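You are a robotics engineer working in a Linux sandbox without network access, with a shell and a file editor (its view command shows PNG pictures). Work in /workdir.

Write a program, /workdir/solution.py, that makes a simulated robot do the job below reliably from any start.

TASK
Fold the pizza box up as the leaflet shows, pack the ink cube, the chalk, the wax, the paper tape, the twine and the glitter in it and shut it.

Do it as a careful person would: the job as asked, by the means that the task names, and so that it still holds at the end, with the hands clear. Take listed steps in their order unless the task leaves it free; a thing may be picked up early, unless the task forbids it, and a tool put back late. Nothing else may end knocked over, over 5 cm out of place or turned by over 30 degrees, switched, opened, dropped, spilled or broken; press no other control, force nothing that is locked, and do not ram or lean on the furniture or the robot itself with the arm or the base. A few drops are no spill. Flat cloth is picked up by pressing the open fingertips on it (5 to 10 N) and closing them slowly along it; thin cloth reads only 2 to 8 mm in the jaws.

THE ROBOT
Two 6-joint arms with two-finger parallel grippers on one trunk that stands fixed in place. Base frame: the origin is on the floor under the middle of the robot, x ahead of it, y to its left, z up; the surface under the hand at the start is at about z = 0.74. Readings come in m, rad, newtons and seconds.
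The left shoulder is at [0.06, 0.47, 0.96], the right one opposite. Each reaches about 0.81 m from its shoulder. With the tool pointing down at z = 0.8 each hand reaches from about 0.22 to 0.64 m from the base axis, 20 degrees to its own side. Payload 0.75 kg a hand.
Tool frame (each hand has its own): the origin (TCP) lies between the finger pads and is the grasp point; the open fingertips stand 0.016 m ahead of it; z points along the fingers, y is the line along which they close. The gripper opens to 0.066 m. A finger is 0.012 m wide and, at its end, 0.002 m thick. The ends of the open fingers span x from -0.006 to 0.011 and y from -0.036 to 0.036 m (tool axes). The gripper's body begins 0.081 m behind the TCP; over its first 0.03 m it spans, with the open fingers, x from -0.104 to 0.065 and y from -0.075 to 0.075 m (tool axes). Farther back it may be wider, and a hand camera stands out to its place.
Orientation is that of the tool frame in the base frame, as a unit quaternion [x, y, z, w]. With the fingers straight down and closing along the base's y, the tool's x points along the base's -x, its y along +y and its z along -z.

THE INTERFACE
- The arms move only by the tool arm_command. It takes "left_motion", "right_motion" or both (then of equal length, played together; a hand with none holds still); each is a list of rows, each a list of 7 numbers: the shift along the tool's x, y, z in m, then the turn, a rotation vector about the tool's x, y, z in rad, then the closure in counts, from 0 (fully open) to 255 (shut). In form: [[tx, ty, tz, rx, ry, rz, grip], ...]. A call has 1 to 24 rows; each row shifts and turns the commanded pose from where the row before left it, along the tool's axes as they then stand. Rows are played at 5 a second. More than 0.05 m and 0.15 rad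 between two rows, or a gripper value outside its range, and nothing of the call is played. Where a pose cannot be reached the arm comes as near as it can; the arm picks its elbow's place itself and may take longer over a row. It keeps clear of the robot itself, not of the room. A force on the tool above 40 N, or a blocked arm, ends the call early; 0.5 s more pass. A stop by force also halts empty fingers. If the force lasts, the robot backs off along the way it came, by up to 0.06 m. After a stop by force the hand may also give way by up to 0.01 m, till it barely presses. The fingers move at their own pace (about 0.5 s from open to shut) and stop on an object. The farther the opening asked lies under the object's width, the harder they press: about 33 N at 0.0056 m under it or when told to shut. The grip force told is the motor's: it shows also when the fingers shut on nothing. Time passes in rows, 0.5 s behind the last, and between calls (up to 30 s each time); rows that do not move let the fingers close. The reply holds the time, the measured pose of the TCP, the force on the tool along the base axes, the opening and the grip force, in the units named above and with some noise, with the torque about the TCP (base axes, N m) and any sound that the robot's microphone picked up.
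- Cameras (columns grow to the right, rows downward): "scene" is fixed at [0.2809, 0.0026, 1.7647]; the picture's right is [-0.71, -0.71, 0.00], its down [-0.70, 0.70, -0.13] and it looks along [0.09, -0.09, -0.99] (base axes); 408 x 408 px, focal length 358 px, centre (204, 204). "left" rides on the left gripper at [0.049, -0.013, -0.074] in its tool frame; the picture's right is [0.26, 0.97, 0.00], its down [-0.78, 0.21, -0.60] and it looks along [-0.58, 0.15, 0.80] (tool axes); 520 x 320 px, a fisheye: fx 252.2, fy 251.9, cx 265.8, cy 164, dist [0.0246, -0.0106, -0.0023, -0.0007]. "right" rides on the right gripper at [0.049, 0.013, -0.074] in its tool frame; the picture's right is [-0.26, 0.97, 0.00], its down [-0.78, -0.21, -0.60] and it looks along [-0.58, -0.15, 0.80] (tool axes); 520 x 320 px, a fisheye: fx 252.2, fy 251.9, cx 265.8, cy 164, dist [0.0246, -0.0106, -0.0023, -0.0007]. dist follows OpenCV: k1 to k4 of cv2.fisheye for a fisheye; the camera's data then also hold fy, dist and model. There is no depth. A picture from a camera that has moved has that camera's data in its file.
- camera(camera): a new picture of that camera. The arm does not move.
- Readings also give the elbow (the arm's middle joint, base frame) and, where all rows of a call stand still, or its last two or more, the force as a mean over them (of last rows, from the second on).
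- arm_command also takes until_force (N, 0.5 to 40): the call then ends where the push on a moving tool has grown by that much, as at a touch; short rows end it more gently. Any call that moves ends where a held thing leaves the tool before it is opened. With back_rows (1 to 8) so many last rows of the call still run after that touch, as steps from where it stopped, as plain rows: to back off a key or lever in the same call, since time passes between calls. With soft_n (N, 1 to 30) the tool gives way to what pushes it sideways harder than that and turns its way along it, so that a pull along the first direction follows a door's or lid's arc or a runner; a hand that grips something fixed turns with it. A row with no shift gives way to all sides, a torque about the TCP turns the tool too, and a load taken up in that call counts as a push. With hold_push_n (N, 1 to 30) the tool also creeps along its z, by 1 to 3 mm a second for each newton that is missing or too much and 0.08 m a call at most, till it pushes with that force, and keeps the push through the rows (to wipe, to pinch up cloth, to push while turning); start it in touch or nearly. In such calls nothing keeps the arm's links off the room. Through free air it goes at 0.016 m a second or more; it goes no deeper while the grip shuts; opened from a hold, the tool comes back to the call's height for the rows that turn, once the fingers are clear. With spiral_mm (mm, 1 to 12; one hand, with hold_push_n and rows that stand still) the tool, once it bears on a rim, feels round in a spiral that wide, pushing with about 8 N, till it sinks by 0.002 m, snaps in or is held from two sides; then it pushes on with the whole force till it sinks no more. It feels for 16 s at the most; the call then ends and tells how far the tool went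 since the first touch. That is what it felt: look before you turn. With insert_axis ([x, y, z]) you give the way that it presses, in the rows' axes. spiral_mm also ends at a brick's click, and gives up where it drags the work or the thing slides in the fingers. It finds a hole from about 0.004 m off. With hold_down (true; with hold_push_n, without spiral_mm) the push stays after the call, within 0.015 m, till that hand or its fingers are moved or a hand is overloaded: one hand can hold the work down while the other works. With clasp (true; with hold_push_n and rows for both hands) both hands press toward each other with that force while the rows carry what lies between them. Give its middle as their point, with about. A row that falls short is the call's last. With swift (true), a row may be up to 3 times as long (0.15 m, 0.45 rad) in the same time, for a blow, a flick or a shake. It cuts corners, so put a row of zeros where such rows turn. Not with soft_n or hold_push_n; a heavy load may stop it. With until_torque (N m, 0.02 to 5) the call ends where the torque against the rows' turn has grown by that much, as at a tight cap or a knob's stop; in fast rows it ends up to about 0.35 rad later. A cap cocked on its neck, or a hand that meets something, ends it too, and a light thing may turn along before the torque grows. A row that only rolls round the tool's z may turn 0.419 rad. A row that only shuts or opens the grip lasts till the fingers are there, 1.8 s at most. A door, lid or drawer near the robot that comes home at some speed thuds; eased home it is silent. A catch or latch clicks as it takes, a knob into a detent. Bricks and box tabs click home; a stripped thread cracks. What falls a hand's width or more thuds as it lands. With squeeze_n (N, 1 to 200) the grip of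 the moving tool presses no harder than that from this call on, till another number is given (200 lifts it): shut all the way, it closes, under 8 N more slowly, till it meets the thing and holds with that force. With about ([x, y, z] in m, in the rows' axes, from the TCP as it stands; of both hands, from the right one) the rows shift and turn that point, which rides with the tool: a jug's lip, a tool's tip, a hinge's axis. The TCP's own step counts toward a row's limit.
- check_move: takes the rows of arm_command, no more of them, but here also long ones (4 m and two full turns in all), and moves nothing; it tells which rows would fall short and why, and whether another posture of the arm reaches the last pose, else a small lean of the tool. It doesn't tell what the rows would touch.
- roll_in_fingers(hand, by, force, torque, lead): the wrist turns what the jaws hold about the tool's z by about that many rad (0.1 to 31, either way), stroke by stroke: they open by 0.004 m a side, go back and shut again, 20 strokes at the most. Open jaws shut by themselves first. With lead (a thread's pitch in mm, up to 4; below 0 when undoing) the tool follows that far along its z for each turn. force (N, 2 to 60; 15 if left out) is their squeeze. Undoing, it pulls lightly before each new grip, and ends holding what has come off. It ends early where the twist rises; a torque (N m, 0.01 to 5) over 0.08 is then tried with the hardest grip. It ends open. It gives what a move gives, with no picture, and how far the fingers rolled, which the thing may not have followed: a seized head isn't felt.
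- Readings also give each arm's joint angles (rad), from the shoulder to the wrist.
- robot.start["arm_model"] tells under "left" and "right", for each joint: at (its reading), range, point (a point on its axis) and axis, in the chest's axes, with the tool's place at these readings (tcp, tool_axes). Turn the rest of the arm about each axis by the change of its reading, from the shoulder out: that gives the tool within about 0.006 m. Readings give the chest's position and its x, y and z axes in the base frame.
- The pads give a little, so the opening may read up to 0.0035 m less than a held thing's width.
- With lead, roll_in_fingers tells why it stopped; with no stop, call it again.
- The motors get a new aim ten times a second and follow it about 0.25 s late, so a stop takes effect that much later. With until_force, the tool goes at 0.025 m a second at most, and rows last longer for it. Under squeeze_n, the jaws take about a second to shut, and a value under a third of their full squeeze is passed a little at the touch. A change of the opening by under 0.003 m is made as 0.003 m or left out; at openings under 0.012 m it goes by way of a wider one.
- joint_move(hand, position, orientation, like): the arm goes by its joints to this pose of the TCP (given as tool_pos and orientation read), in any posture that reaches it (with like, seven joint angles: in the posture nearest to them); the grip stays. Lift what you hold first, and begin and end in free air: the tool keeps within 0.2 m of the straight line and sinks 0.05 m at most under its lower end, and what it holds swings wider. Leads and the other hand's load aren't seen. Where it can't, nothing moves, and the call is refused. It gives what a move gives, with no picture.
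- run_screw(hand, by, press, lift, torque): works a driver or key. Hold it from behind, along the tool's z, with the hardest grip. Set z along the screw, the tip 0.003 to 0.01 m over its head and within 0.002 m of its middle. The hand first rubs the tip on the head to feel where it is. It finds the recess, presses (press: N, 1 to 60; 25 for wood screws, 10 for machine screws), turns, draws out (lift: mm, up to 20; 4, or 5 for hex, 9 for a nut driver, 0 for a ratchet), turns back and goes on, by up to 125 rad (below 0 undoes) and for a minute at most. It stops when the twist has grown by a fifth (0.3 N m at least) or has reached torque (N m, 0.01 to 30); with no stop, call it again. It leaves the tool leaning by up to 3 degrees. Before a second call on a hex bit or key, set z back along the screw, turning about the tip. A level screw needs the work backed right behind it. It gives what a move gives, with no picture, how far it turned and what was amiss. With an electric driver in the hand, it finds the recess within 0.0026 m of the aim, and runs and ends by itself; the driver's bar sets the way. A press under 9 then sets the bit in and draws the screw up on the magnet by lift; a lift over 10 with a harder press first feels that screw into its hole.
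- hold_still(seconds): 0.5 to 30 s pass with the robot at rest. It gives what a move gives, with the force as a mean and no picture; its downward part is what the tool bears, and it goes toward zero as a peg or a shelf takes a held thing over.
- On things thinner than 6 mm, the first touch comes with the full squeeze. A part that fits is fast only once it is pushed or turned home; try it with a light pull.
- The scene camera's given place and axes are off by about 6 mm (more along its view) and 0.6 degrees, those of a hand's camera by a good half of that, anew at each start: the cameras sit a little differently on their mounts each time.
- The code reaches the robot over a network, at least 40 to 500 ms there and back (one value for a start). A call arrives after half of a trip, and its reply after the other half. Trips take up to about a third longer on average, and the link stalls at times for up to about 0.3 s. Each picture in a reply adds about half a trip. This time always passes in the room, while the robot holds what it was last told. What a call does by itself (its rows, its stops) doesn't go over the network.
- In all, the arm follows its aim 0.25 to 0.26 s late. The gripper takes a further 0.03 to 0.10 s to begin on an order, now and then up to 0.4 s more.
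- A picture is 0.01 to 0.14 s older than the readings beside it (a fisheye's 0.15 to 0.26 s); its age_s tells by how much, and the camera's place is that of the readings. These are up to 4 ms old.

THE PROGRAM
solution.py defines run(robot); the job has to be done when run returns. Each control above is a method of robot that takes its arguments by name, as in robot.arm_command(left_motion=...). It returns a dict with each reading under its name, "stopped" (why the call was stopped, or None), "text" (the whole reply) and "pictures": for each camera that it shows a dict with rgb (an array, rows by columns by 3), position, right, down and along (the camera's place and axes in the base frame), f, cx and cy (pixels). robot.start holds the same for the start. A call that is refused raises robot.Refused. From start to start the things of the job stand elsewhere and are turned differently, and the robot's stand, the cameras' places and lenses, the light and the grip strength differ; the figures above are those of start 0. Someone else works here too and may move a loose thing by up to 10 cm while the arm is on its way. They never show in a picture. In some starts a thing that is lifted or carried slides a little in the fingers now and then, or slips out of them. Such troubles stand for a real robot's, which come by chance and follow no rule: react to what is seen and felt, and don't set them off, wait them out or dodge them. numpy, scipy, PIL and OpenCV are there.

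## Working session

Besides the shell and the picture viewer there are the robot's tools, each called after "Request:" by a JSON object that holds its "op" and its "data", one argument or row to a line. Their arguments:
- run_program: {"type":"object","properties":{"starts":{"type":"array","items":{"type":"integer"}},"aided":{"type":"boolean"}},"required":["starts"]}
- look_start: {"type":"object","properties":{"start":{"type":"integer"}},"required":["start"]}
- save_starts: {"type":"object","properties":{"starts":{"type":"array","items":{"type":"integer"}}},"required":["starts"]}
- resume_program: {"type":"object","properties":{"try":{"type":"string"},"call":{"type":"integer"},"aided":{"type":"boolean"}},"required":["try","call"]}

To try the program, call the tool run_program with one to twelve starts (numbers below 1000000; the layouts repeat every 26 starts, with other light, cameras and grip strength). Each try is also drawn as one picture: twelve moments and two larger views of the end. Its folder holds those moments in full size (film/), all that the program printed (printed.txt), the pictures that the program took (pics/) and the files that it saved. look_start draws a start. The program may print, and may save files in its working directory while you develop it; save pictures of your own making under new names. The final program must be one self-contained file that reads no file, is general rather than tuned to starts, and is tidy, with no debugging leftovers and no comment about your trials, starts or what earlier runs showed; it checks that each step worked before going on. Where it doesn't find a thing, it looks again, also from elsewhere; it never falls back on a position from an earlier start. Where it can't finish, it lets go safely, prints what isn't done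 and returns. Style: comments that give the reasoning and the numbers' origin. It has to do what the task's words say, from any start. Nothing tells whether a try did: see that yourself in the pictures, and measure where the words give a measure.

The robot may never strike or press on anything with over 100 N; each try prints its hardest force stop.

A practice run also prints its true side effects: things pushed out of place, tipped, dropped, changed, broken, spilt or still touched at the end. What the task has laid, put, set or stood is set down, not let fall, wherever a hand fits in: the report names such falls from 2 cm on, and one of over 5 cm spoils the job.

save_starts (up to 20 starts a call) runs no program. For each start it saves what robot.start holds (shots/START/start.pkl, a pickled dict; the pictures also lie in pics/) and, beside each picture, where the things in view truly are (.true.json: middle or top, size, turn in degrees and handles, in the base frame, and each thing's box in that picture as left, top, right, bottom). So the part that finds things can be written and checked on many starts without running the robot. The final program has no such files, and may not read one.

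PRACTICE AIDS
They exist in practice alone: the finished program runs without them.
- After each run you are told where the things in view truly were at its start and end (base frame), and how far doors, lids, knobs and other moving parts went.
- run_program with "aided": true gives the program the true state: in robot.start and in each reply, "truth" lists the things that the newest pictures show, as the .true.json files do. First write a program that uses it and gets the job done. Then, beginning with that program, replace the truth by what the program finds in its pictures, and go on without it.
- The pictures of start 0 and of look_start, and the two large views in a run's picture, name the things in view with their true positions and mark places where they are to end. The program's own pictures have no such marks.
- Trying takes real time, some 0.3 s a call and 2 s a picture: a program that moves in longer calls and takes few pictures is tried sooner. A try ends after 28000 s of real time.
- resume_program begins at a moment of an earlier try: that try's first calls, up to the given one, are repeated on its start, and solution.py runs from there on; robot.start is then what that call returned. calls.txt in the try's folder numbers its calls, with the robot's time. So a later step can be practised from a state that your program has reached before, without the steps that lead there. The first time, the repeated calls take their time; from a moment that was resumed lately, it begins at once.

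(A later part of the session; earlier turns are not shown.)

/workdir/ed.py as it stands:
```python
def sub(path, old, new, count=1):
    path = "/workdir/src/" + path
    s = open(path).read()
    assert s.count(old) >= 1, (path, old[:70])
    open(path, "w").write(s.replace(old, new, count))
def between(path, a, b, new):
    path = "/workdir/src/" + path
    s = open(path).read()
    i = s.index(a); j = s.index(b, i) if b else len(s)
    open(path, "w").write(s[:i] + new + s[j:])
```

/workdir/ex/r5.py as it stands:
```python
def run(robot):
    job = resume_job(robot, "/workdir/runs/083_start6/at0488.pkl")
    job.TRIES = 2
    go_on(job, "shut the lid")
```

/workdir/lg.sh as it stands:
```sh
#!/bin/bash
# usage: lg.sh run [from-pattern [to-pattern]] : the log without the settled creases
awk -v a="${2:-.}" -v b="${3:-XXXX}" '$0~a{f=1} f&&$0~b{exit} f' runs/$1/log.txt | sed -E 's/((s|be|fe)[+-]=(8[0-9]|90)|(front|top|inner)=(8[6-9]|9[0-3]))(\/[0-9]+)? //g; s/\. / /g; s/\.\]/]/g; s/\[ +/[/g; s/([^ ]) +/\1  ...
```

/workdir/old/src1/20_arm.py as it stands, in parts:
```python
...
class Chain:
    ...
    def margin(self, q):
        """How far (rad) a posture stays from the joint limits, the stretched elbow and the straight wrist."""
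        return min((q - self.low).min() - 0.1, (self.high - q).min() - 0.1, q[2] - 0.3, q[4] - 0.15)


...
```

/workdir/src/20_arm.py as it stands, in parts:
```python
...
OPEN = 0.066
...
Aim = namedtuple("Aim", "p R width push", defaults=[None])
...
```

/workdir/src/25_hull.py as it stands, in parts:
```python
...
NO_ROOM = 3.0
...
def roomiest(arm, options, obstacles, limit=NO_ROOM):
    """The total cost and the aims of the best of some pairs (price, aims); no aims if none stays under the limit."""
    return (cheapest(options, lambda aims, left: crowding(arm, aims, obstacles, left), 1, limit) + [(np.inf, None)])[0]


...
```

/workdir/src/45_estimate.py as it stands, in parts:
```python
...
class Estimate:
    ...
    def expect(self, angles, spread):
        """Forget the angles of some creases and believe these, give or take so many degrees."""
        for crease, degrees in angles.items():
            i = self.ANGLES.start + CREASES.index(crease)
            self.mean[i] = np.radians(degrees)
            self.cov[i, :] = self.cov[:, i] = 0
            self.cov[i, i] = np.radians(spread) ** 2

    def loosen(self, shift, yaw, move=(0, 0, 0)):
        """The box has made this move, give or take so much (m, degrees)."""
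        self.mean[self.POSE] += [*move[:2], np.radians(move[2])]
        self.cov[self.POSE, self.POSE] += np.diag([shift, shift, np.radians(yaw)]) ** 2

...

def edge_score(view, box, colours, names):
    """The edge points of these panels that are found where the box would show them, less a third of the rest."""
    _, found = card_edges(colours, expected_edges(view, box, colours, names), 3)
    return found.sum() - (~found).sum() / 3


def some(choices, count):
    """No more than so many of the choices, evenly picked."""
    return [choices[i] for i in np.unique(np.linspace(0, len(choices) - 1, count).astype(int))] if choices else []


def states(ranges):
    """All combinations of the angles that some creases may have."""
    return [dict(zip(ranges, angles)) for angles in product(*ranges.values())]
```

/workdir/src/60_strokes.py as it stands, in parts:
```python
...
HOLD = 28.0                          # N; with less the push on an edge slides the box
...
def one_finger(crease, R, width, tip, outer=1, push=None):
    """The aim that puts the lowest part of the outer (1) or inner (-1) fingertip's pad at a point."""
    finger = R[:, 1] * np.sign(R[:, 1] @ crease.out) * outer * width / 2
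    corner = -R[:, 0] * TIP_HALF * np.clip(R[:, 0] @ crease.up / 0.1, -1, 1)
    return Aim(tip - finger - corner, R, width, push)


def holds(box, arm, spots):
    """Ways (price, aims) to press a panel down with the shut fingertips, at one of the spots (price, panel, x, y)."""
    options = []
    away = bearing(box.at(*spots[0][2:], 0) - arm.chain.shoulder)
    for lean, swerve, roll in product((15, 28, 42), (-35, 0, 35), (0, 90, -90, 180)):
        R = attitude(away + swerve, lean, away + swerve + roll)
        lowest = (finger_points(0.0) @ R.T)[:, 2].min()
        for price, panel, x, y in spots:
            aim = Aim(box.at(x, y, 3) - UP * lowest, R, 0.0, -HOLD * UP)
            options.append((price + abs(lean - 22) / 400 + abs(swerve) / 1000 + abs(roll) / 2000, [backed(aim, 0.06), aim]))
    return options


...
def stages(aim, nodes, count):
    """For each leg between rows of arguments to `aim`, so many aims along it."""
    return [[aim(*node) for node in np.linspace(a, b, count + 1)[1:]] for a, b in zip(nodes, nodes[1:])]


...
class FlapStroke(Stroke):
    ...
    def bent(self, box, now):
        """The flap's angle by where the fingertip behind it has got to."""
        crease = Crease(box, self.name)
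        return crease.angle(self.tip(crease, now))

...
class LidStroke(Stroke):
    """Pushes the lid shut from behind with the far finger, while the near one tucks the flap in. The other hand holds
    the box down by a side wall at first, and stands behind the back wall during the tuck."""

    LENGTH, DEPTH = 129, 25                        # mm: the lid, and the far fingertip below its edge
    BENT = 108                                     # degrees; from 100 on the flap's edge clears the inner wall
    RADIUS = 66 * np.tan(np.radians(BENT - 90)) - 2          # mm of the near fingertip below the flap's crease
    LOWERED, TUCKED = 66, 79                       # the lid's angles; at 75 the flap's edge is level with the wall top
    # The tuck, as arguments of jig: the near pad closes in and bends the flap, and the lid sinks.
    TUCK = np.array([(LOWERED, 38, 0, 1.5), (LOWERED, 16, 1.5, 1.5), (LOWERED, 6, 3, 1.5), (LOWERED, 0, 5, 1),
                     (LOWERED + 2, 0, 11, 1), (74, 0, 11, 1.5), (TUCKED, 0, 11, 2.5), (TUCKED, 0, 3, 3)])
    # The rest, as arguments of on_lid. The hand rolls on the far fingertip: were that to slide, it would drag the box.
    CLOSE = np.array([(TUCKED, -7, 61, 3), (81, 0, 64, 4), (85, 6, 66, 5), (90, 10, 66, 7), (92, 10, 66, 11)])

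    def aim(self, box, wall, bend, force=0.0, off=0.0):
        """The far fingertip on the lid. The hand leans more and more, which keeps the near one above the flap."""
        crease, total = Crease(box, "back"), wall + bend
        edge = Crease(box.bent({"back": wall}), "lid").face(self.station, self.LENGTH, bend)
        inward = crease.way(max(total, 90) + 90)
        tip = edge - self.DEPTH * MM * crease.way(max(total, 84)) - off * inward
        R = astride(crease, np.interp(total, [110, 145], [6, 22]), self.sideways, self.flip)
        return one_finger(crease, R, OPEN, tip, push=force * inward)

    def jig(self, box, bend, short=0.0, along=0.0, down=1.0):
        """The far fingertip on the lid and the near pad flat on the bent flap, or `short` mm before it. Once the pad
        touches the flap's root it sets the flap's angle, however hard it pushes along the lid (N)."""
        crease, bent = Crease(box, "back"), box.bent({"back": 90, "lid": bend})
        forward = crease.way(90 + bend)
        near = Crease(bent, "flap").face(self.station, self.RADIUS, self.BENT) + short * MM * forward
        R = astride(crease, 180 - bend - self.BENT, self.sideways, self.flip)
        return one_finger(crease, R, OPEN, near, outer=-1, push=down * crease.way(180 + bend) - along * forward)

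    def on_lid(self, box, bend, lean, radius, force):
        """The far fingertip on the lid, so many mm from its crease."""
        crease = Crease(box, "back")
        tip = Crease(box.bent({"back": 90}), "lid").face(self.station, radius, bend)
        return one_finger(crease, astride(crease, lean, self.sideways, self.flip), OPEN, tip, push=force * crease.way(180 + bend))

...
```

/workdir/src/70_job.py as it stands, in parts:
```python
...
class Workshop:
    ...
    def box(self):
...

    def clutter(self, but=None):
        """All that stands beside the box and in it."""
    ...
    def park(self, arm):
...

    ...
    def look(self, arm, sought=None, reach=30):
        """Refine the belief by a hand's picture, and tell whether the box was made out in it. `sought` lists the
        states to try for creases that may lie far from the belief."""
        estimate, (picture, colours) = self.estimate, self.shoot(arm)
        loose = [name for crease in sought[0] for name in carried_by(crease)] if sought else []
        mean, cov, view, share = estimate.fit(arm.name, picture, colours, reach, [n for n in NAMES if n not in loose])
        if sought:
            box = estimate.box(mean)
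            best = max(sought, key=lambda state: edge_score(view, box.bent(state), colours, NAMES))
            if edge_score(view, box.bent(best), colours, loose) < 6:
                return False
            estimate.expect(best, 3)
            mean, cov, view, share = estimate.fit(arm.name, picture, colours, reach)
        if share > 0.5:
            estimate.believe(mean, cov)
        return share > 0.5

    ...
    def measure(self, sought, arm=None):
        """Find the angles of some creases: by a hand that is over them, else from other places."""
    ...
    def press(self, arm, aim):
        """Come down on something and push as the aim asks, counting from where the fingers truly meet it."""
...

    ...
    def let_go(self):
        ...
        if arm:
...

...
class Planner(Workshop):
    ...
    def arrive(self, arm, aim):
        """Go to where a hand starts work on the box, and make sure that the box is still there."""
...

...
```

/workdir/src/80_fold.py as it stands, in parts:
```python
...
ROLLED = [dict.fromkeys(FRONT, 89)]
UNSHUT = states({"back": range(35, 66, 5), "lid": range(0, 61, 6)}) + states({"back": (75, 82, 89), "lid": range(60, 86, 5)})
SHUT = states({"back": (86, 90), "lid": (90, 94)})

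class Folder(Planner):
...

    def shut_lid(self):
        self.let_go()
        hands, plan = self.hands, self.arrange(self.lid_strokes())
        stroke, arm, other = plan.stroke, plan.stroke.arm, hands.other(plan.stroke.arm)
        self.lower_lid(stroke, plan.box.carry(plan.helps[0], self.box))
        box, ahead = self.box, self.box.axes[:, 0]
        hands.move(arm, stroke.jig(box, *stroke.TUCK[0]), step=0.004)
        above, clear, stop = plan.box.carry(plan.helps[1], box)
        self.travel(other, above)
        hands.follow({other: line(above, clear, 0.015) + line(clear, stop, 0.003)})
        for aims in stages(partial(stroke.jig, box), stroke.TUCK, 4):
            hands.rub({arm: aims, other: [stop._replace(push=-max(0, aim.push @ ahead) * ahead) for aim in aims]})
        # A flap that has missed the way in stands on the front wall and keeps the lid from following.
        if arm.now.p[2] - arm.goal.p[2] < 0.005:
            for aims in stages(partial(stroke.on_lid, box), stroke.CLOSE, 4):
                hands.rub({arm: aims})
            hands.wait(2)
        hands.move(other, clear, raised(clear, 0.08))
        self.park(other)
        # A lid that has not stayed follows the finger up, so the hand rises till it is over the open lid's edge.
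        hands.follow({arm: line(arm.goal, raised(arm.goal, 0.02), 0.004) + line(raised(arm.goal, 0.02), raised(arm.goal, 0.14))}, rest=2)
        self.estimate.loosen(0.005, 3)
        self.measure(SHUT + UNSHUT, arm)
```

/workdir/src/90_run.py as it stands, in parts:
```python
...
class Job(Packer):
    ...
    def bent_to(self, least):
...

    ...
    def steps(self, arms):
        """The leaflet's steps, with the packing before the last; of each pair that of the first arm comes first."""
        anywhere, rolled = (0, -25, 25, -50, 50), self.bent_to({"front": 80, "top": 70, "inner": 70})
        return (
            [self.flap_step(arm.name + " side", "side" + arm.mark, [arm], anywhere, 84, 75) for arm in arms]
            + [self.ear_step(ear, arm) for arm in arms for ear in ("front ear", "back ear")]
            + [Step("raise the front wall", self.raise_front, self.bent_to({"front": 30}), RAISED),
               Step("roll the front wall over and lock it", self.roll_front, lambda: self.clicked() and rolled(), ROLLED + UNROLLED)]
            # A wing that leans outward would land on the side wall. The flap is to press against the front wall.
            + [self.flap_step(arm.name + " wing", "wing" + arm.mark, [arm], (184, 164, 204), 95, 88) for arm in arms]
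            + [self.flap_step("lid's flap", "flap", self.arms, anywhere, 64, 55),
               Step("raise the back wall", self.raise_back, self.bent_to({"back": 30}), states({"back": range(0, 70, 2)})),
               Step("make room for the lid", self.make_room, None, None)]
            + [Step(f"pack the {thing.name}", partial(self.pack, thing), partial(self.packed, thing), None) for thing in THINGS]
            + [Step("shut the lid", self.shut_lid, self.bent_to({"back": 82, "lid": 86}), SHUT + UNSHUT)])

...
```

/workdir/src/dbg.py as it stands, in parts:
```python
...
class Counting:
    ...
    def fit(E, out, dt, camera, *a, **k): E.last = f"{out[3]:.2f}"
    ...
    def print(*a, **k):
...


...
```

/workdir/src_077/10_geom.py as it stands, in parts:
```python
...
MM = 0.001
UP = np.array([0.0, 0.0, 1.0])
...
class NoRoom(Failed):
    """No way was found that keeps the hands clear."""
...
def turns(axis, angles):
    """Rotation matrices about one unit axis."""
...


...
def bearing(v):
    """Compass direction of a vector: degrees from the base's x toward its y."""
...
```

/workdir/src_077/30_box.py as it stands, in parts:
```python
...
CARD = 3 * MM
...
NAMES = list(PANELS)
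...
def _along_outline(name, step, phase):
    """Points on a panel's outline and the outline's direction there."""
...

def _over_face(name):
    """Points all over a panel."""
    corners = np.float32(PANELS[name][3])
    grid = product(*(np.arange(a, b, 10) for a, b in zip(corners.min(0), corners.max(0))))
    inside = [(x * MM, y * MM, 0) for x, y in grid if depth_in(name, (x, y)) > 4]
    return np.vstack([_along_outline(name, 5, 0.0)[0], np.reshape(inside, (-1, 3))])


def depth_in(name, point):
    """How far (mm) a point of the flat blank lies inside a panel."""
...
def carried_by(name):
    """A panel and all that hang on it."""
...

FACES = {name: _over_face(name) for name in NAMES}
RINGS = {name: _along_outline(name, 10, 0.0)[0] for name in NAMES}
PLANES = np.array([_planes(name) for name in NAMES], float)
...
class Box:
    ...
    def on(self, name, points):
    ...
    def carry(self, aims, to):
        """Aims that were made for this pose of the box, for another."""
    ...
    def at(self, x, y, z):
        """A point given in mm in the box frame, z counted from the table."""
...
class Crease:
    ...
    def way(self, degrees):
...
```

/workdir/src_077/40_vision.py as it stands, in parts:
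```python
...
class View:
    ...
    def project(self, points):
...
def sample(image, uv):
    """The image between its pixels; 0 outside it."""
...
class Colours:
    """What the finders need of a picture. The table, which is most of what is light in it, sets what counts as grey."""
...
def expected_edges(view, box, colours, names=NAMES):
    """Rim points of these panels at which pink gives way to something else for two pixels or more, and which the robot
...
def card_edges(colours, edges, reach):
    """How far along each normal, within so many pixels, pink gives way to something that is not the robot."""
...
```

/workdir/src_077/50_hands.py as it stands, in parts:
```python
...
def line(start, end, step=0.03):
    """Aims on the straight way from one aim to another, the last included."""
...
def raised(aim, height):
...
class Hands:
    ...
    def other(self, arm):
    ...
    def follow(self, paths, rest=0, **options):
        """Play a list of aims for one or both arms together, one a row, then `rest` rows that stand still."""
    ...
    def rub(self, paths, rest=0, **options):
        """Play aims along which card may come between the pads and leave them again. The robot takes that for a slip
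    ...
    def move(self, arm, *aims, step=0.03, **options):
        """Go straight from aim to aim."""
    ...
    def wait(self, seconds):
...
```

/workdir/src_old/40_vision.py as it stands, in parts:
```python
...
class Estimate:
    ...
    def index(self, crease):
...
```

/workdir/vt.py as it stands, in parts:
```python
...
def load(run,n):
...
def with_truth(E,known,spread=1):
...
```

```bash
cd /workdir; ./lg.sh 084_start6 "554" | sed 's/top=82[/0-9]* inner=97[/0-9]* //' | cut -c1-175 | head -14; cat vt.py | head -30; python3 - <<'EOF'
import pickle,cv2,numpy as np,glob
fs=['runs/084_start6/cam0523.pkl',sorted(glob.glob('runs/084_start6/cam*.pkl'))[-1]]
ims=[pickle.load(open(f,'rb'))[1]['rgb'][...,::-1] for f in fs]
cv2.imwrite('v/a.png',np.hstack(ims)); print(fs)
EOF
```

```text
 [554] shut_lid r [-21 2 47] lag [4 -2 -5] F [2 7 -5] o 66 l [87 -2 32] lag [-1 -2 6] F [4 -2 -3] o 0 | back=86 lid=88 flap=101 w-=91 [1.6 0.6 -3.3]
 [555] shut_lid r [-20 3 54] lag [7 -1 -0] F [-7 -12 10] o 66 | back=86 lid=85 flap=99 w-=91 [2.6 -1.4 -3.3]
 [556] shut_lid r [-19 4 59] lag [10 -0 5] F [-8 -14 17] o 66 | back=85 lid=83 flap=98 w-=91 [2.6 -3.4 -2.3]
 [557] shut_lid r [-17 6 61] lag [12 2 11] F [-10 -16 22] o 66 | back=86 lid=84 flap=96 w-=91 [1.6 -4.4 -2.3]
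 [558] shut_lid r [-16 7 60] lag [13 2 12] F [-10 -16 26] o 66 | back=86 lid=88 flap=94 w-=91 [1.6 -5.4 -2.3]
 [560] shut_lid l [101 1 108] lag [1 1 2] F [-1 -0 -7] o 0 | lid=91 flap=92 s-=92 w-=91 [0.6 -7.4 -2.3]
 [562] shut_lid r [-26 3 186] lag [3 -1 -2] F [2 0 -6] o 66 | lid=86 flap=90 w+=91 s-=92 w-=91 [2.6 -5.4 -1.3]
[563] look r ['back', 'lid'] True 0.99 err [4.3 -0.7 -0.2] lid=86/87 flap=90/68 w+=91/98 s-=92/92 w-=91/90 0.7s
from lay import *
def load(run,n):
    cam,pic,known,truth,mean,cov=pickle.load(open(f'runs/{run}/cam{n:04d}.pkl','rb'))
    k=int(run.split('start')[1])
    at=sorted(glob.glob(f'runs/{run}/at*.pkl'))[0]
    register(); job=pickle.load(open(at,'rb'))[1]
    E=job.estimate; E.believe(mean.copy(),cov.copy())
    return E,cam,pic,known,truth
def with_truth(E,known,spread=1):
    E.expect({k:v for k,v in known.items() if k in CREASES},spread)
if __name__=="__main__":
    ims=[]
    for a in sys.argv[2:]:
        run,n=a.split(':'); E,cam,pic,known,truth=load(run,int(n))
        with_truth(E,known); C=Colours(pic)
        mean,cov,view,share=E.fit(cam,pic,C,30)
        e=expected_edges(view,E.box(mean),C); sh,f=card_edges(C,e,3)
        im=cv2.resize(pic["rgb"][...,::-1],None,fx=1.5,fy=1.5,interpolation=cv2.INTER_CUBIC)
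        for u,ok in zip(e.uv,f): cv2.circle(im,tuple(np.round((u+.5)*1.5-.5).astype(int)),1,(0,200,0) if ok else (255,0,0),-1)
        im=im[::-1,::-1].copy(); cv2.putText(im,a+" %.2f"%share,(3,14),0,0.5,(0,0,255),1); ims.append(im)
        print(a,share,{short(k):(round(known.get(k,0)),round(v)) for k,v in E.box(mean).angles.items() if abs(v)>2 or abs(known.get(k,0))>2})
    while len(ims)%2: ims.append(ims[0]*0)
    cv2.imwrite(sys.argv[1],np.vstack([np.hstack(ims[i:i+2]) for i in range(0,len(ims),2)]))
['runs/084_start6/cam0523.pkl', 'runs/084_start6/cam0563.pkl']
```

View /workdir/v/a.png

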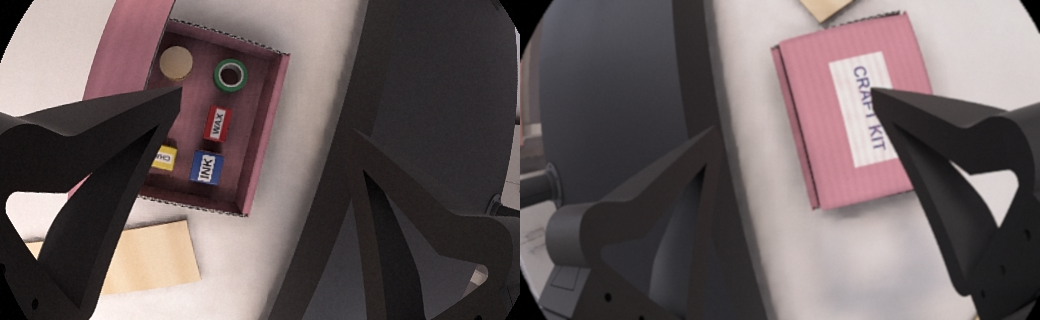

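```bash
cd /workdir; export OMP_NUM_THREADS=1 OPENBLAS_NUM_THREADS=1; cat > t12.py <<'EOF'
from vt import *
E,cam,pic,known,truth=load("084_start6",563); with_truth(E,known,0.3); C=Colours(pic)
mean,cov,view,share=E.fit(cam,pic,C,30); b=E.box(mean); print(share)
x,y=np.arange(108,238,1.),np.arange(-82,83,1.)
P=np.stack(np.broadcast_arrays(x,y[:,None],-1.5),-1)*MM
uv=view.project(b.on("lid",P)); m=(sample(C.pink,uv)<0.15)&(sample(C.free,uv)>0.9)
print("x",x[m[30:135].mean(0)>0.5][[0,-1]], "y",y[(m[:,55:75].mean(1)>0.6)&(abs(y)<75)][[0,-1]])
print("".join("%d"%(v*9.9) for v in m[30:135].mean(0)))
EOF
python3 t12.py; tail -n +15 fake1.txt | cut -c1-260
```

```text
0.9858156028368794
x [165. 197.] y [-49.  49.]
0000000000000000000000000000000000000003333333333323334445555556778999999999999999999999990000000000000000000000000000000000000000
 9 [313 31 -30] s+L1.1 [403 31 2] s-R1.3 fe+L0.9 be+L0.7 fe-R0.9 [373 -59 2] be-R0.9 [388 1 -14] frontL1.0 frontL1.0 [283 31 2] w+L0.5 w-R1.5 flapL1.1 [328 16 2] backR1.1 backL0.8 inL2/0 chL5/15 waL1/0 paR0/0 twR3/0 glR4/0 backL0.8 | left 0 calls 509 rows 3630
10 [350 10 23] s+L0.9 [365 10 -1] s-R1.3 fe+L0.8 be+L1.0 fe-R0.8 be-R0.8 [380 100 -17] frontL1.0 [365 85 -1] frontR1.4 [290 40 -1] w+L0.5 w-R0.9 [290 40 7] flapL0.9 backL1.6 [305 10 -17] backR0.8 inL2/0 chL5/15 waL1/0 paR0/0 twR3/0 glR4/0 backR0.8 | left 0 cal
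pack the glitter: no hand can bring it into the box
11 [342 32 -8] s-R0.7 [372 77 0] s+L1.5 fe-R1.0 [387 32 -16] be-R0.8 fe+L0.7 be+L1.0 frontL1.4 frontL1.0 [297 32 0] w-R0.6 w+L1.4 [297 32 8] flapL0.9 [357 47 0] backL1.2 backL1.1 inL2/0 chL5/15 waL1/0 paR0/0 twR3/0 | left 2 calls 456 rows 3155 40s
raise the front wall: the hands have no room for it
12 [360 59 -7] s-R0.7 s+L1.8 fe-R1.3 [360 44 -7] be-R1.2 fe+L0.9 be+L1.0 | left 14 calls 163 rows 1232 11s
13 [370 10 34] s-R0.9 [370 55 10] s+L1.4 fe-R0.8 [370 70 -30] be-R1.0 fe+L0.4 [370 55 10] be+L0.8 [370 25 26] frontR0.9 [385 -5 34] frontR0.9 [280 -5 2] w-R0.6 [325 -20 2] w+L1.1 [295 70 10] flapL0.8 [325 10 2] backR1.2 backL0.8 inL2/0 chL5/15 waL1/0 paR0/15 t
```

```bash
cd /workdir; python3 - <<'EOF'
from ed import *
between("60_strokes.py", "    RADIUS = 66 * np.tan", "    def aim(self, box, wall, bend, force", '''    JAWS = 57                                      # mm; opening them fully then frees the flap
    RADIUS = JAWS * np.tan(np.radians(BENT - 90)) - 2        # mm of the near fingertip below the flap's crease
    LOWERED, TUCKED = 66, 80                       # the lid's angles; at 75 the flap's edge is level with the wall top
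    # The tuck, as arguments of jig: the near pad closes in and bends the flap, and the lid sinks.
    TUCK = np.array([(LOWERED, 34, 0, 1.5), (LOWERED, 16, 1.5, 1.5), (LOWERED, 6, 3, 1.5), (LOWERED, 0, 6, 1),
                     (LOWERED + 2, 0, 12, 1), (74, 0, 12, 1.5), (TUCKED, 0, 12, 2.5), (TUCKED, 0, 3, 3)])
    # The rest, as arguments of on_lid. The hand rolls on the far fingertip: were that to slide, it would drag the box.
    CLOSE = np.array([(TUCKED, -8, 70, 3), (82, 0, 69, 4), (86, 6, 69, 5), (90, 10, 69, 7), (93, 10, 69, 11)])

''')
sub("60_strokes.py", '''        return one_finger(crease, R, OPEN, near, outer=-1, push=down * crease.way(180 + bend) - along * forward)''',
'''        # The far finger is placed as for shut jaws; till the near one has come down they are wider.
        width = np.interp(short, [16, 34], [self.JAWS * MM, OPEN])
        return one_finger(crease, R, width, near, outer=-1, push=down * crease.way(180 + bend) - along * forward)''')
sub("60_strokes.py", '''        # The far finger is placed as for shut jaws; till the near one has come down they are wider.
''', '')
sub("60_strokes.py", '''def holds(box, arm, spots):
    """Ways (price, aims) to press a panel down with the shut fingertips, at one of the spots (price, panel, x, y)."""
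    options = []
    away = bearing(box.at(*spots[0][2:], 0) - arm.chain.shoulder)''', '''def holds(box, arm, spots, force=HOLD):
    """Ways (price, aims) to press a level panel down with the shut fingertips, at one of the spots (price, panel, x, y)."""
    options = []
    spots = [(price, box.on(panel, [x * MM, y * MM, 0]) + UP * CARD / 2) for price, panel, x, y in spots]
    away = bearing(spots[0][1] - arm.chain.shoulder)''')
sub("60_strokes.py", '''        for price, panel, x, y in spots:
            aim = Aim(box.at(x, y, 3) - UP * lowest, R, 0.0, -HOLD * UP)''', '''        for price, spot in spots:
            aim = Aim(spot - UP * lowest, R, 0.0, -force * UP)''')
sub("80_fold.py", '''            for aims in stages(partial(stroke.on_lid, box), stroke.CLOSE, 4):
''', '''            hands.rub({arm: [stroke.on_lid(box, *stroke.CLOSE[0])]}, rest=2)
            for aims in stages(partial(stroke.on_lid, box), stroke.CLOSE, 4):
''')
sub("80_fold.py", '''    def shut_lid(self):
        self.let_go()
''', '''    def tuck_lid(self):
''')
sub("80_fold.py", '''        self.measure(SHUT + UNSHUT, arm)
''', '''        self.measure(SHUT + UNSHUT, arm)

    def press_lid(self):
        """Press a lid home whose flap is in."""
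        box, best = self.box, (NO_ROOM, None)
        for arm in self.arms:
            spots = [(abs(y) / 300, "lid", 205, y) for y in (0, -30, 30)]
            total, aims = roomiest(arm, holds(box.bent({"back": 89, "lid": 92}), arm, spots, 10), self.clutter(), best[0])
            best = (total, arm, aims) if aims else best
        if best[1] is None:
            raise NoRoom("no hand reaches the lid")
        _, arm, (_, down) = best
        self.park(self.hands.other(arm))
        self.arrive(arm, raised(down._replace(width=OPEN), 0.07))
        down, = box.carry([down], self.box)
        self.hands.move(arm, raised(down, 0.03), rest=2)
        self.hands.move(arm, raised(down, 0.008), step=0.004)
        self.press(arm, down)
        self.hands.wait(2)
        self.leave_lid(arm)

    def leave_lid(self, arm):
        """A lid that has not stayed follows the finger up, so the hand rises till it is over the open lid's edge."""
        here = arm.goal
        self.hands.follow({arm: line(here, raised(here, 0.02), 0.004) + line(raised(here, 0.02), raised(here._replace(width=OPEN), 0.14))}, rest=2)
        self.estimate.loosen(0.005, 3)
        self.estimate.expect({"flap": 88}, 8)
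        self.measure(SHUT + UNSHUT, arm)
        if not self.flap_in():
            self.estimate.expect({"flap": 66}, 5)

    def flap_in(self):
        """Nothing else would keep the lid so far down."""
        return self.box.angles["back"] + self.box.angles["lid"] > 164

    def shut_lid(self):
        self.let_go()
        if not self.flap_in():
            self.tuck_lid()
        if self.flap_in() and not self.is_shut():
            self.press_lid()

    def is_shut(self):
        return self.box.angles["back"] + self.box.angles["lid"] > 177
''')
between("80_fold.py", "        # A lid that has not stayed follows the finger up, so the hand rises till it is over the open lid's edge.\n        hands", "    def press_lid", "        self.leave_lid(arm)\n\n")
sub("80_fold.py", '''UNSHUT = states({"back": range(35, 66, 5), "lid": range(0, 61, 6)}) + states({"back": (75, 82, 89), "lid": range(60, 86, 5)})
SHUT = states({"back": (86, 90), "lid": (90, 94)})''', '''UNSHUT = states({"back": range(35, 66, 5), "lid": range(0, 67, 6), "flap": [66]})
SHUT = states({"back": (84, 89), "lid": range(80, 97, 4), "flap": [88]})''')
sub("80_fold.py", '''        self.estimate.expect({"flap": 88}, 8)
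''', '')
sub("80_fold.py", '''        if not self.flap_in():
            self.estimate.expect({"flap": 66}, 5)
''', '')
sub("90_run.py", 'self.bent_to({"back": 82, "lid": 86})', 'self.is_shut')

# judging a state by the colour of the faces, too
sub("30_box.py", '''def _over_face(name):
    """Points all over a panel."""''', '''def _over_face(name):
    """Points all over a panel but for its margin."""''')
sub("30_box.py", '''    inside = [(x * MM, y * MM, 0) for x, y in grid if depth_in(name, (x, y)) > 4]
    return np.vstack([_along_outline(name, 5, 0.0)[0], np.reshape(inside, (-1, 3))])
''', '''    return np.reshape([(x * MM, y * MM, 0) for x, y in grid if depth_in(name, (x, y)) > 4], (-1, 3))
''')
sub("30_box.py", '''FACES = {name: _over_face(name) for name in NAMES}
''', '''INSIDES = {name: _over_face(name) for name in NAMES}
FACES = {name: np.vstack([_along_outline(name, 5, 0.0)[0], INSIDES[name]]) for name in NAMES}
LABEL = np.array([(147, -50), (198, 50)]) * MM          # the white label on the outside of the lid
''')
sub("45_estimate.py", '''def edge_score(view, box, colours, names):
    """The edge points of these panels that are found where the box would show them, less a third of the rest."""
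    _, found = card_edges(colours, expected_edges(view, box, colours, names), 3)
    return found.sum() - (~found).sum() / 3
''', '''def edge_score(view, box, colours, names):
    """The edge points of these panels that are found where the box would show them, less a third of the rest."""
    _, found = card_edges(colours, expected_edges(view, box, colours, names), 3)
    return found.sum() - (~found).sum() / 3


def lid_misfits(view, box, colours):
    """How many points of the lid show the wrong colour. It is pink all over, but for the label on its outside."""
    points, i = INSIDES["lid"], NAMES.index("lid")
    outside = (view.position - box.shifts[i]) @ box.turns[i][:, 2] < 0
    white = outside & ((points[:, :2] > LABEL[0]) & (points[:, :2] < LABEL[1])).all(1)
    uv = view.project(box.on("lid", points))
    return ((sample(colours.pink, uv) > 0.17) == white)[sample(colours.free, uv) > 0.9].sum()
''')
sub("70_job.py", '''            best = max(sought, key=lambda state: edge_score(view, box.bent(state), colours, NAMES))
''', '''            best = max(sought, key=lambda state: edge_score(view, box.bent(state), colours, NAMES)
                       - 3 * ("lid" in state and lid_misfits(view, box.bent(state), colours)))
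''')
EOF
grep -n "def shut_lid" -B3 -A8 src/80_fold.py | head -30; cat > t13.py <<'EOF'
from vt import *
for run,n in [("084_start6",523),("084_start6",563),("084_start6",529),("083_start6",537)]:
    E,cam,pic,known,truth=load(run,n); C=Colours(pic)
    loose=carried_by("back")
    mean,cov,view,share=E.fit(cam,pic,C,30,[n for n in NAMES if n not in loose]); box=E.box(mean)
    sc=[(edge_score(view,box.bent(s),C,NAMES),lid_misfits(view,box.bent(s),C),s) for s in SHUT+UNSHUT]
    print(n,{k:round(known[k]) for k in ("back","lid","flap")},share,[(round(a),b,list(s.values())) for a,b,s in sorted(sc,key=lambda t:-t[0]+3*t[1])[:3]], max((round(a-3*b),b) for a,b,s in sc[:len(SHUT)]))
EOF
export OMP_NUM_THREADS=1 OPENBLAS_NUM_THREADS=1; python3 t13.py; ./mk.sh ex/r5.py
```

```text
274-        """Nothing else would keep the lid so far down."""
275-        return self.box.angles["back"] + self.box.angles["lid"] > 164
276-
277:    def shut_lid(self):
278-        self.let_go()
279-        if not self.flap_in():
280-            self.tuck_lid()
281-        if self.flap_in() and not self.is_shut():
282-            self.press_lid()
283-
284-    def is_shut(self):
285-        return self.box.angles["back"] + self.box.angles["lid"] > 177
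523 {'back': 85, 'lid': 51, 'flap': 68} 0.0 [(-22, np.int64(0), [55, 54, 66]), (-22, np.int64(0), [65, 42, 66]), (-22, np.int64(0), [50, 60, 66])] (-98, np.int64(27))
563 {'back': 86, 'lid': 86, 'flap': 90} 0.0 [(78, np.int64(3), [84, 96, 88]), (54, np.int64(1), [84, 92, 88]), (50, np.int64(2), [84, 84, 88])] (69, np.int64(3))
529 {'back': 52, 'lid': 51, 'flap': 68} 0.863013698630137 [(220, np.int64(0), [50, 54, 66]), (158, np.int64(0), [45, 60, 66]), (150, np.int64(0), [55, 48, 66])] (-12, np.int64(45))
537 {'back': 49, 'lid': 46, 'flap': 66} 0.0 [(9, np.int64(20), [84, 92, 88]), (0, np.int64(20), [89, 88, 88]), (-4, np.int64(21), [89, 84, 88])] (-51, np.int64(20))
```

Request:
{"op": "resume_program", "data": {
  "try": "083_start6",
  "call": 488,
  "aided": true
}}

```text
start 6: the program ran to its end; ended at 1194 s after 48 calls; force stops 0; side effects: none; picture: runs/085_start6/film.png
truly, at the start (base frame, m): pizza box middle [0.305, -0.106, 0.741], turned -68.0 degrees; ink cube middle [0.332, 0.176, 0.757], turned -70.0 degrees; pizza box inside top [0.307, -0.105, 0.743], turned -68.0 degrees; chalk middle [0.399, 0.207, 0.757], turned -65.0 degrees; wax middle [0.467, 0.239, 0.757], turned -60.0 degrees; paper tape middle [0.475, -0.417, 0.757], turned -29.0 degrees; twine middle [0.506, -0.349, 0.757], turned -24.0 degrees; glitter middle [0.536, -0.28, 0.757], turned -19.0 degrees; pizza box left back ear middle [0.346, 0.025, 0.741], turned to 0.0 degrees (shut 90.0, open 0.0); pizza box left lid wing middle [0.43, 0.05, 0.741], turned to 0.0 degrees (shut 90.0, open 0.0); pizza box left side middle [0.265, -0.008, 0.741], turned to 0.0 degrees (shut 90.0, open 0.0); pizza box back wall middle [0.387, -0.072, 0.741], turned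 to -0.0 degrees (shut 90.0, open 0.0); pizza box lid middle [0.464, -0.041, 0.741], turned to 0.0 degrees (shut 90.0, open 0.0); pizza box right side middle [0.345, -0.204, 0.741], turned to 0.0 degrees (shut 90.0, open 0.0); first narrow board middle [0.399, 0.207, 0.744], turned -65.0 degrees; pizza box right back ear middle [0.427, -0.17, 0.741], turned to 0.0 degrees (shut 90.0, open 0.0)
truly, at the end (base frame, m): pizza box middle [0.329, 0.006, 0.741], turned -88.0 degrees; pizza box inside top [0.33, 0.006, 0.743], turned -88.0 degrees; pizza box wall top middle [0.263, 0.004, 0.781], turned to 81.9 degrees (shut 90.0, open 0.0); pizza box lid middle [0.336, 0.006, 0.777], turned to 96.0 degrees (shut 90.0, open 0.0); pizza box inner wall middle [0.267, 0.004, 0.762], turned to 97.0 degrees (shut 90.0, open 0.0); pizza box lid flap middle [0.271, 0.005, 0.759], turned to 83.4 degrees (shut 90.0, open 0.0); pizza box front wall middle [0.259, 0.004, 0.761], turned to 89.3 degrees (shut 90.0, open 0.0); pizza box right lid wing middle [0.336, -0.075, 0.763], turned to 91.1 degrees (shut 90.0, open 0.0); pizza box right side middle [0.331, -0.08, 0.761], turned to 91.9 degrees (shut 90.0, open 0.0); pizza box left side middle [0.326, 0.093, 0.761], turned to 89.7 degrees (shut 90.0, open 0.0); pizza box back wall middle [0.399, 0.008, 0.761], turned to 87.0 degrees (shut 90.0, open 0.0); first narrow board middle [0.399, 0.207, 0.744], turned -65.0 degrees; yellow gift box middle [0.57, 0.718, 0.774], turned -81.0 degrees; second narrow board middle [0.505, -0.348, 0.744], turned -24.0 degrees
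truly, parts that move: pizza box left back ear turns from 90 (shut) to 0 (open) degrees: 0 at the start, 0 to 90 on the way, 89.4 at the end; pizza box left lid wing turns from 90 (shut) to 0 (open) degrees: 0 at the start, 0 to 93.8 on the way, 93.1 at the end; pizza box left side turns from 90 (shut) to 0 (open) degrees: 0 at the start, 0 to 89.7 on the way, 89.7 at the end; pizza box back wall turns from 90 (shut) to 0 (open) degrees: -0 at the start, -0 to 90.6 on the way, 87 at the end; pizza box lid turns from 90 (shut) to 0 (open) degrees: 0 at the start, 0 to 96.1 on the way, 96 at the end; pizza box right side turns from 90 (shut) to 0 (open) degrees: 0 at the start, 0 to 92 on the way, 91.9 at the end; pizza box right back ear turns from 90 (shut) to 0 (open) degrees: 0 at the start, 0 to 90 on the way, 89.4 at the end; pizza box wall top turns from 90 (shut) to 0 (open) degrees: 82 at the start, 81.9 to 82 on the way, 81.9 at the end
```

```bash
cd /workdir; ./lg.sh $(ls runs | tail -1) "tuck_lid" | sed 's/top=82[/0-9]* inner=97[/0-9]* //' | cut -c1-175 | head -30
```

```text
 [504] tuck_lid l [-52 -5 91] lag [-2 -1 2] F [7 -10 -4] o 66 | lid=64 flap=67 w+=94 s-=92 w-=91 [4.5 -2.1 -0.6]
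 [506] travel r [104 -0 63] lag [3 -0 -3] F [0 1 3] o 0 | back=90 lid=63 flap=67 [5.5 -2.1 -0.6]
 [507] tuck_lid r [92 -0 24] lag [4 -0 -2] F [12 11 -8] o 0 | back=90 lid=63 flap=67 [5.5 -2.1 -0.6]
 [508] tuck_lid l [-35 -4 85] lag [3 1 2] F [-4 6 3] o 56 r [90 1 23] lag [2 1 -3] F [5 4 -7] o 0 | back=91 lid=64 flap=68 [6.5 -2.1 -0.6]
 [509] tuck_lid l [-32 -6 80] lag [-3 -1 1] F [-9 9 4] o 56 r [90 1 24] lag [2 1 -2] F [11 6 -6] o 0 | back=90 lid=67 flap=77 [6.5 -2.1 -0.6]
 [510] tuck_lid l [-24 -5 77] lag [-1 -1 0] F [-13 7 5] o 57 r [89 1 26] lag [1 1 -0] F [5 1 -4] o 0 | back=89 lid=68 flap=104 [5.5 -3.1 0.4]
 [511] tuck_lid l [-21 -3 74] lag [4 2 1] F [-5 -6 2] o 58 r [89 1 27] lag [1 1 1] F [10 0 -3] o 0 | back=88 lid=70 flap=108 [3.5 -4.1 2.4]
 [512] tuck_lid l [-24 -2 62] lag [4 3 -1] F [-4 -8 -1] o 58 r [89 1 27] lag [1 1 1] F [12 1 -4] o 0 | back=88 lid=78 flap=108 [3.5 -4.1 2.4]
 [513] tuck_lid l [-25 -1 51] lag [4 3 -2] F [-9 -0 7] o 58 r [89 1 27] lag [1 1 1] F [16 4 -2] o 0 | back=87 lid=85 flap=108 [3.5 -4.1 2.4]
 [514] tuck_lid l [-25 -1 50] lag [5 4 -2] F [0 -1 5] o 58 r [89 3 29] lag [0 3 3] F [4 2 -2] o 0 | back=87 lid=85 flap=105 [3.5 -4.1 2.4]
 [515] tuck_lid l [-34 -2 50] lag [-1 2 -2] F [7 -9 -5] o 66 | back=87 lid=86 flap=90 [9.5 -2.1 2.4]
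 [516] tuck_lid l [-34 -4 51] lag [-2 1 -3] F [-5 8 5] o 66 | back=86 lid=89 flap=89 [10.5 -1.1 2.4]
 [517] tuck_lid l [-34 -4 50] lag [-2 0 -3] F [-7 8 6] o 66 | back=87 lid=93 flap=86 [10.5 -1.1 2.4]
 [518] tuck_lid l [-34 -4 48] lag [-2 0 -2] F [-7 7 7] o 65 | back=87 lid=96 flap=84 [10.5 -1.1 2.4]
 [519] tuck_lid l [-32 -5 47] lag [0 -1 1] F [-4 7 17] o 64 | back=87 lid=96 flap=83 [9.5 -0.1 2.4]
 [521] tuck_lid r [103 0 105] lag [3 0 -1] F [-0 1 -6] o 0 | lid=96 flap=83 w+=93 [8.5 0.9 2.4]
 [523] leave_lid l [-29 -4 189] lag [3 1 3] F [1 -3 -6] o 66 | lid=96 flap=83 w+=93 [7.5 0.9 2.4]
[524] look l ['back', 'lid', 'flap'] True 0.66 err [5.4 -0.6 -1 ] lid=96/89 flap=83/88 w+=93/95 0.8s
[529] look r True 0.82 err [5.5 -2.4 -0.9] back=87/87 lid=96/92 flap=83/88 s-=92/89 w-=91/93 0.1s
 [530] press_lid r [-25 2 70] lag [3 2 -3] F [1 3 4] o 0 | back=87 lid=96 flap=83 s-=92 w-=91 [5.5 -2.4 -0.9]
 [531] press_lid r [-24 2 49] lag [3 2 -1] F [1 3 5] o 0 | back=87 lid=96 flap=83 s-=92 w-=91 [5.5 -2.4 -0.9]
 [532] press_lid r [-25 1 40] lag [3 1 -3] F [1 2 10] o 0 | back=87 lid=96 flap=83 s-=92 w-=91 [5.5 -2.4 -0.9]
 [533] press_lid r [-24 1 40] lag [0 0 -0] F [-4 -8 13] o 0 | back=87 lid=96 flap=83 s-=92 w-=91 [5.5 -2.4 -0.9]
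 [535] leave_lid r [-23 1 179] lag [1 -0 -1] F [0 0 -6] o 66 | back=87 lid=96 flap=83 s-=92 w-=91 [5.5 -2.4 -0.9]
[536] look r ['back', 'lid', 'flap'] True 0.78 err [5.8 -3.1 -0.8] back=87/88 lid=96/90 flap=83/88 s-=92/89 w-=91/93 0.9s
```

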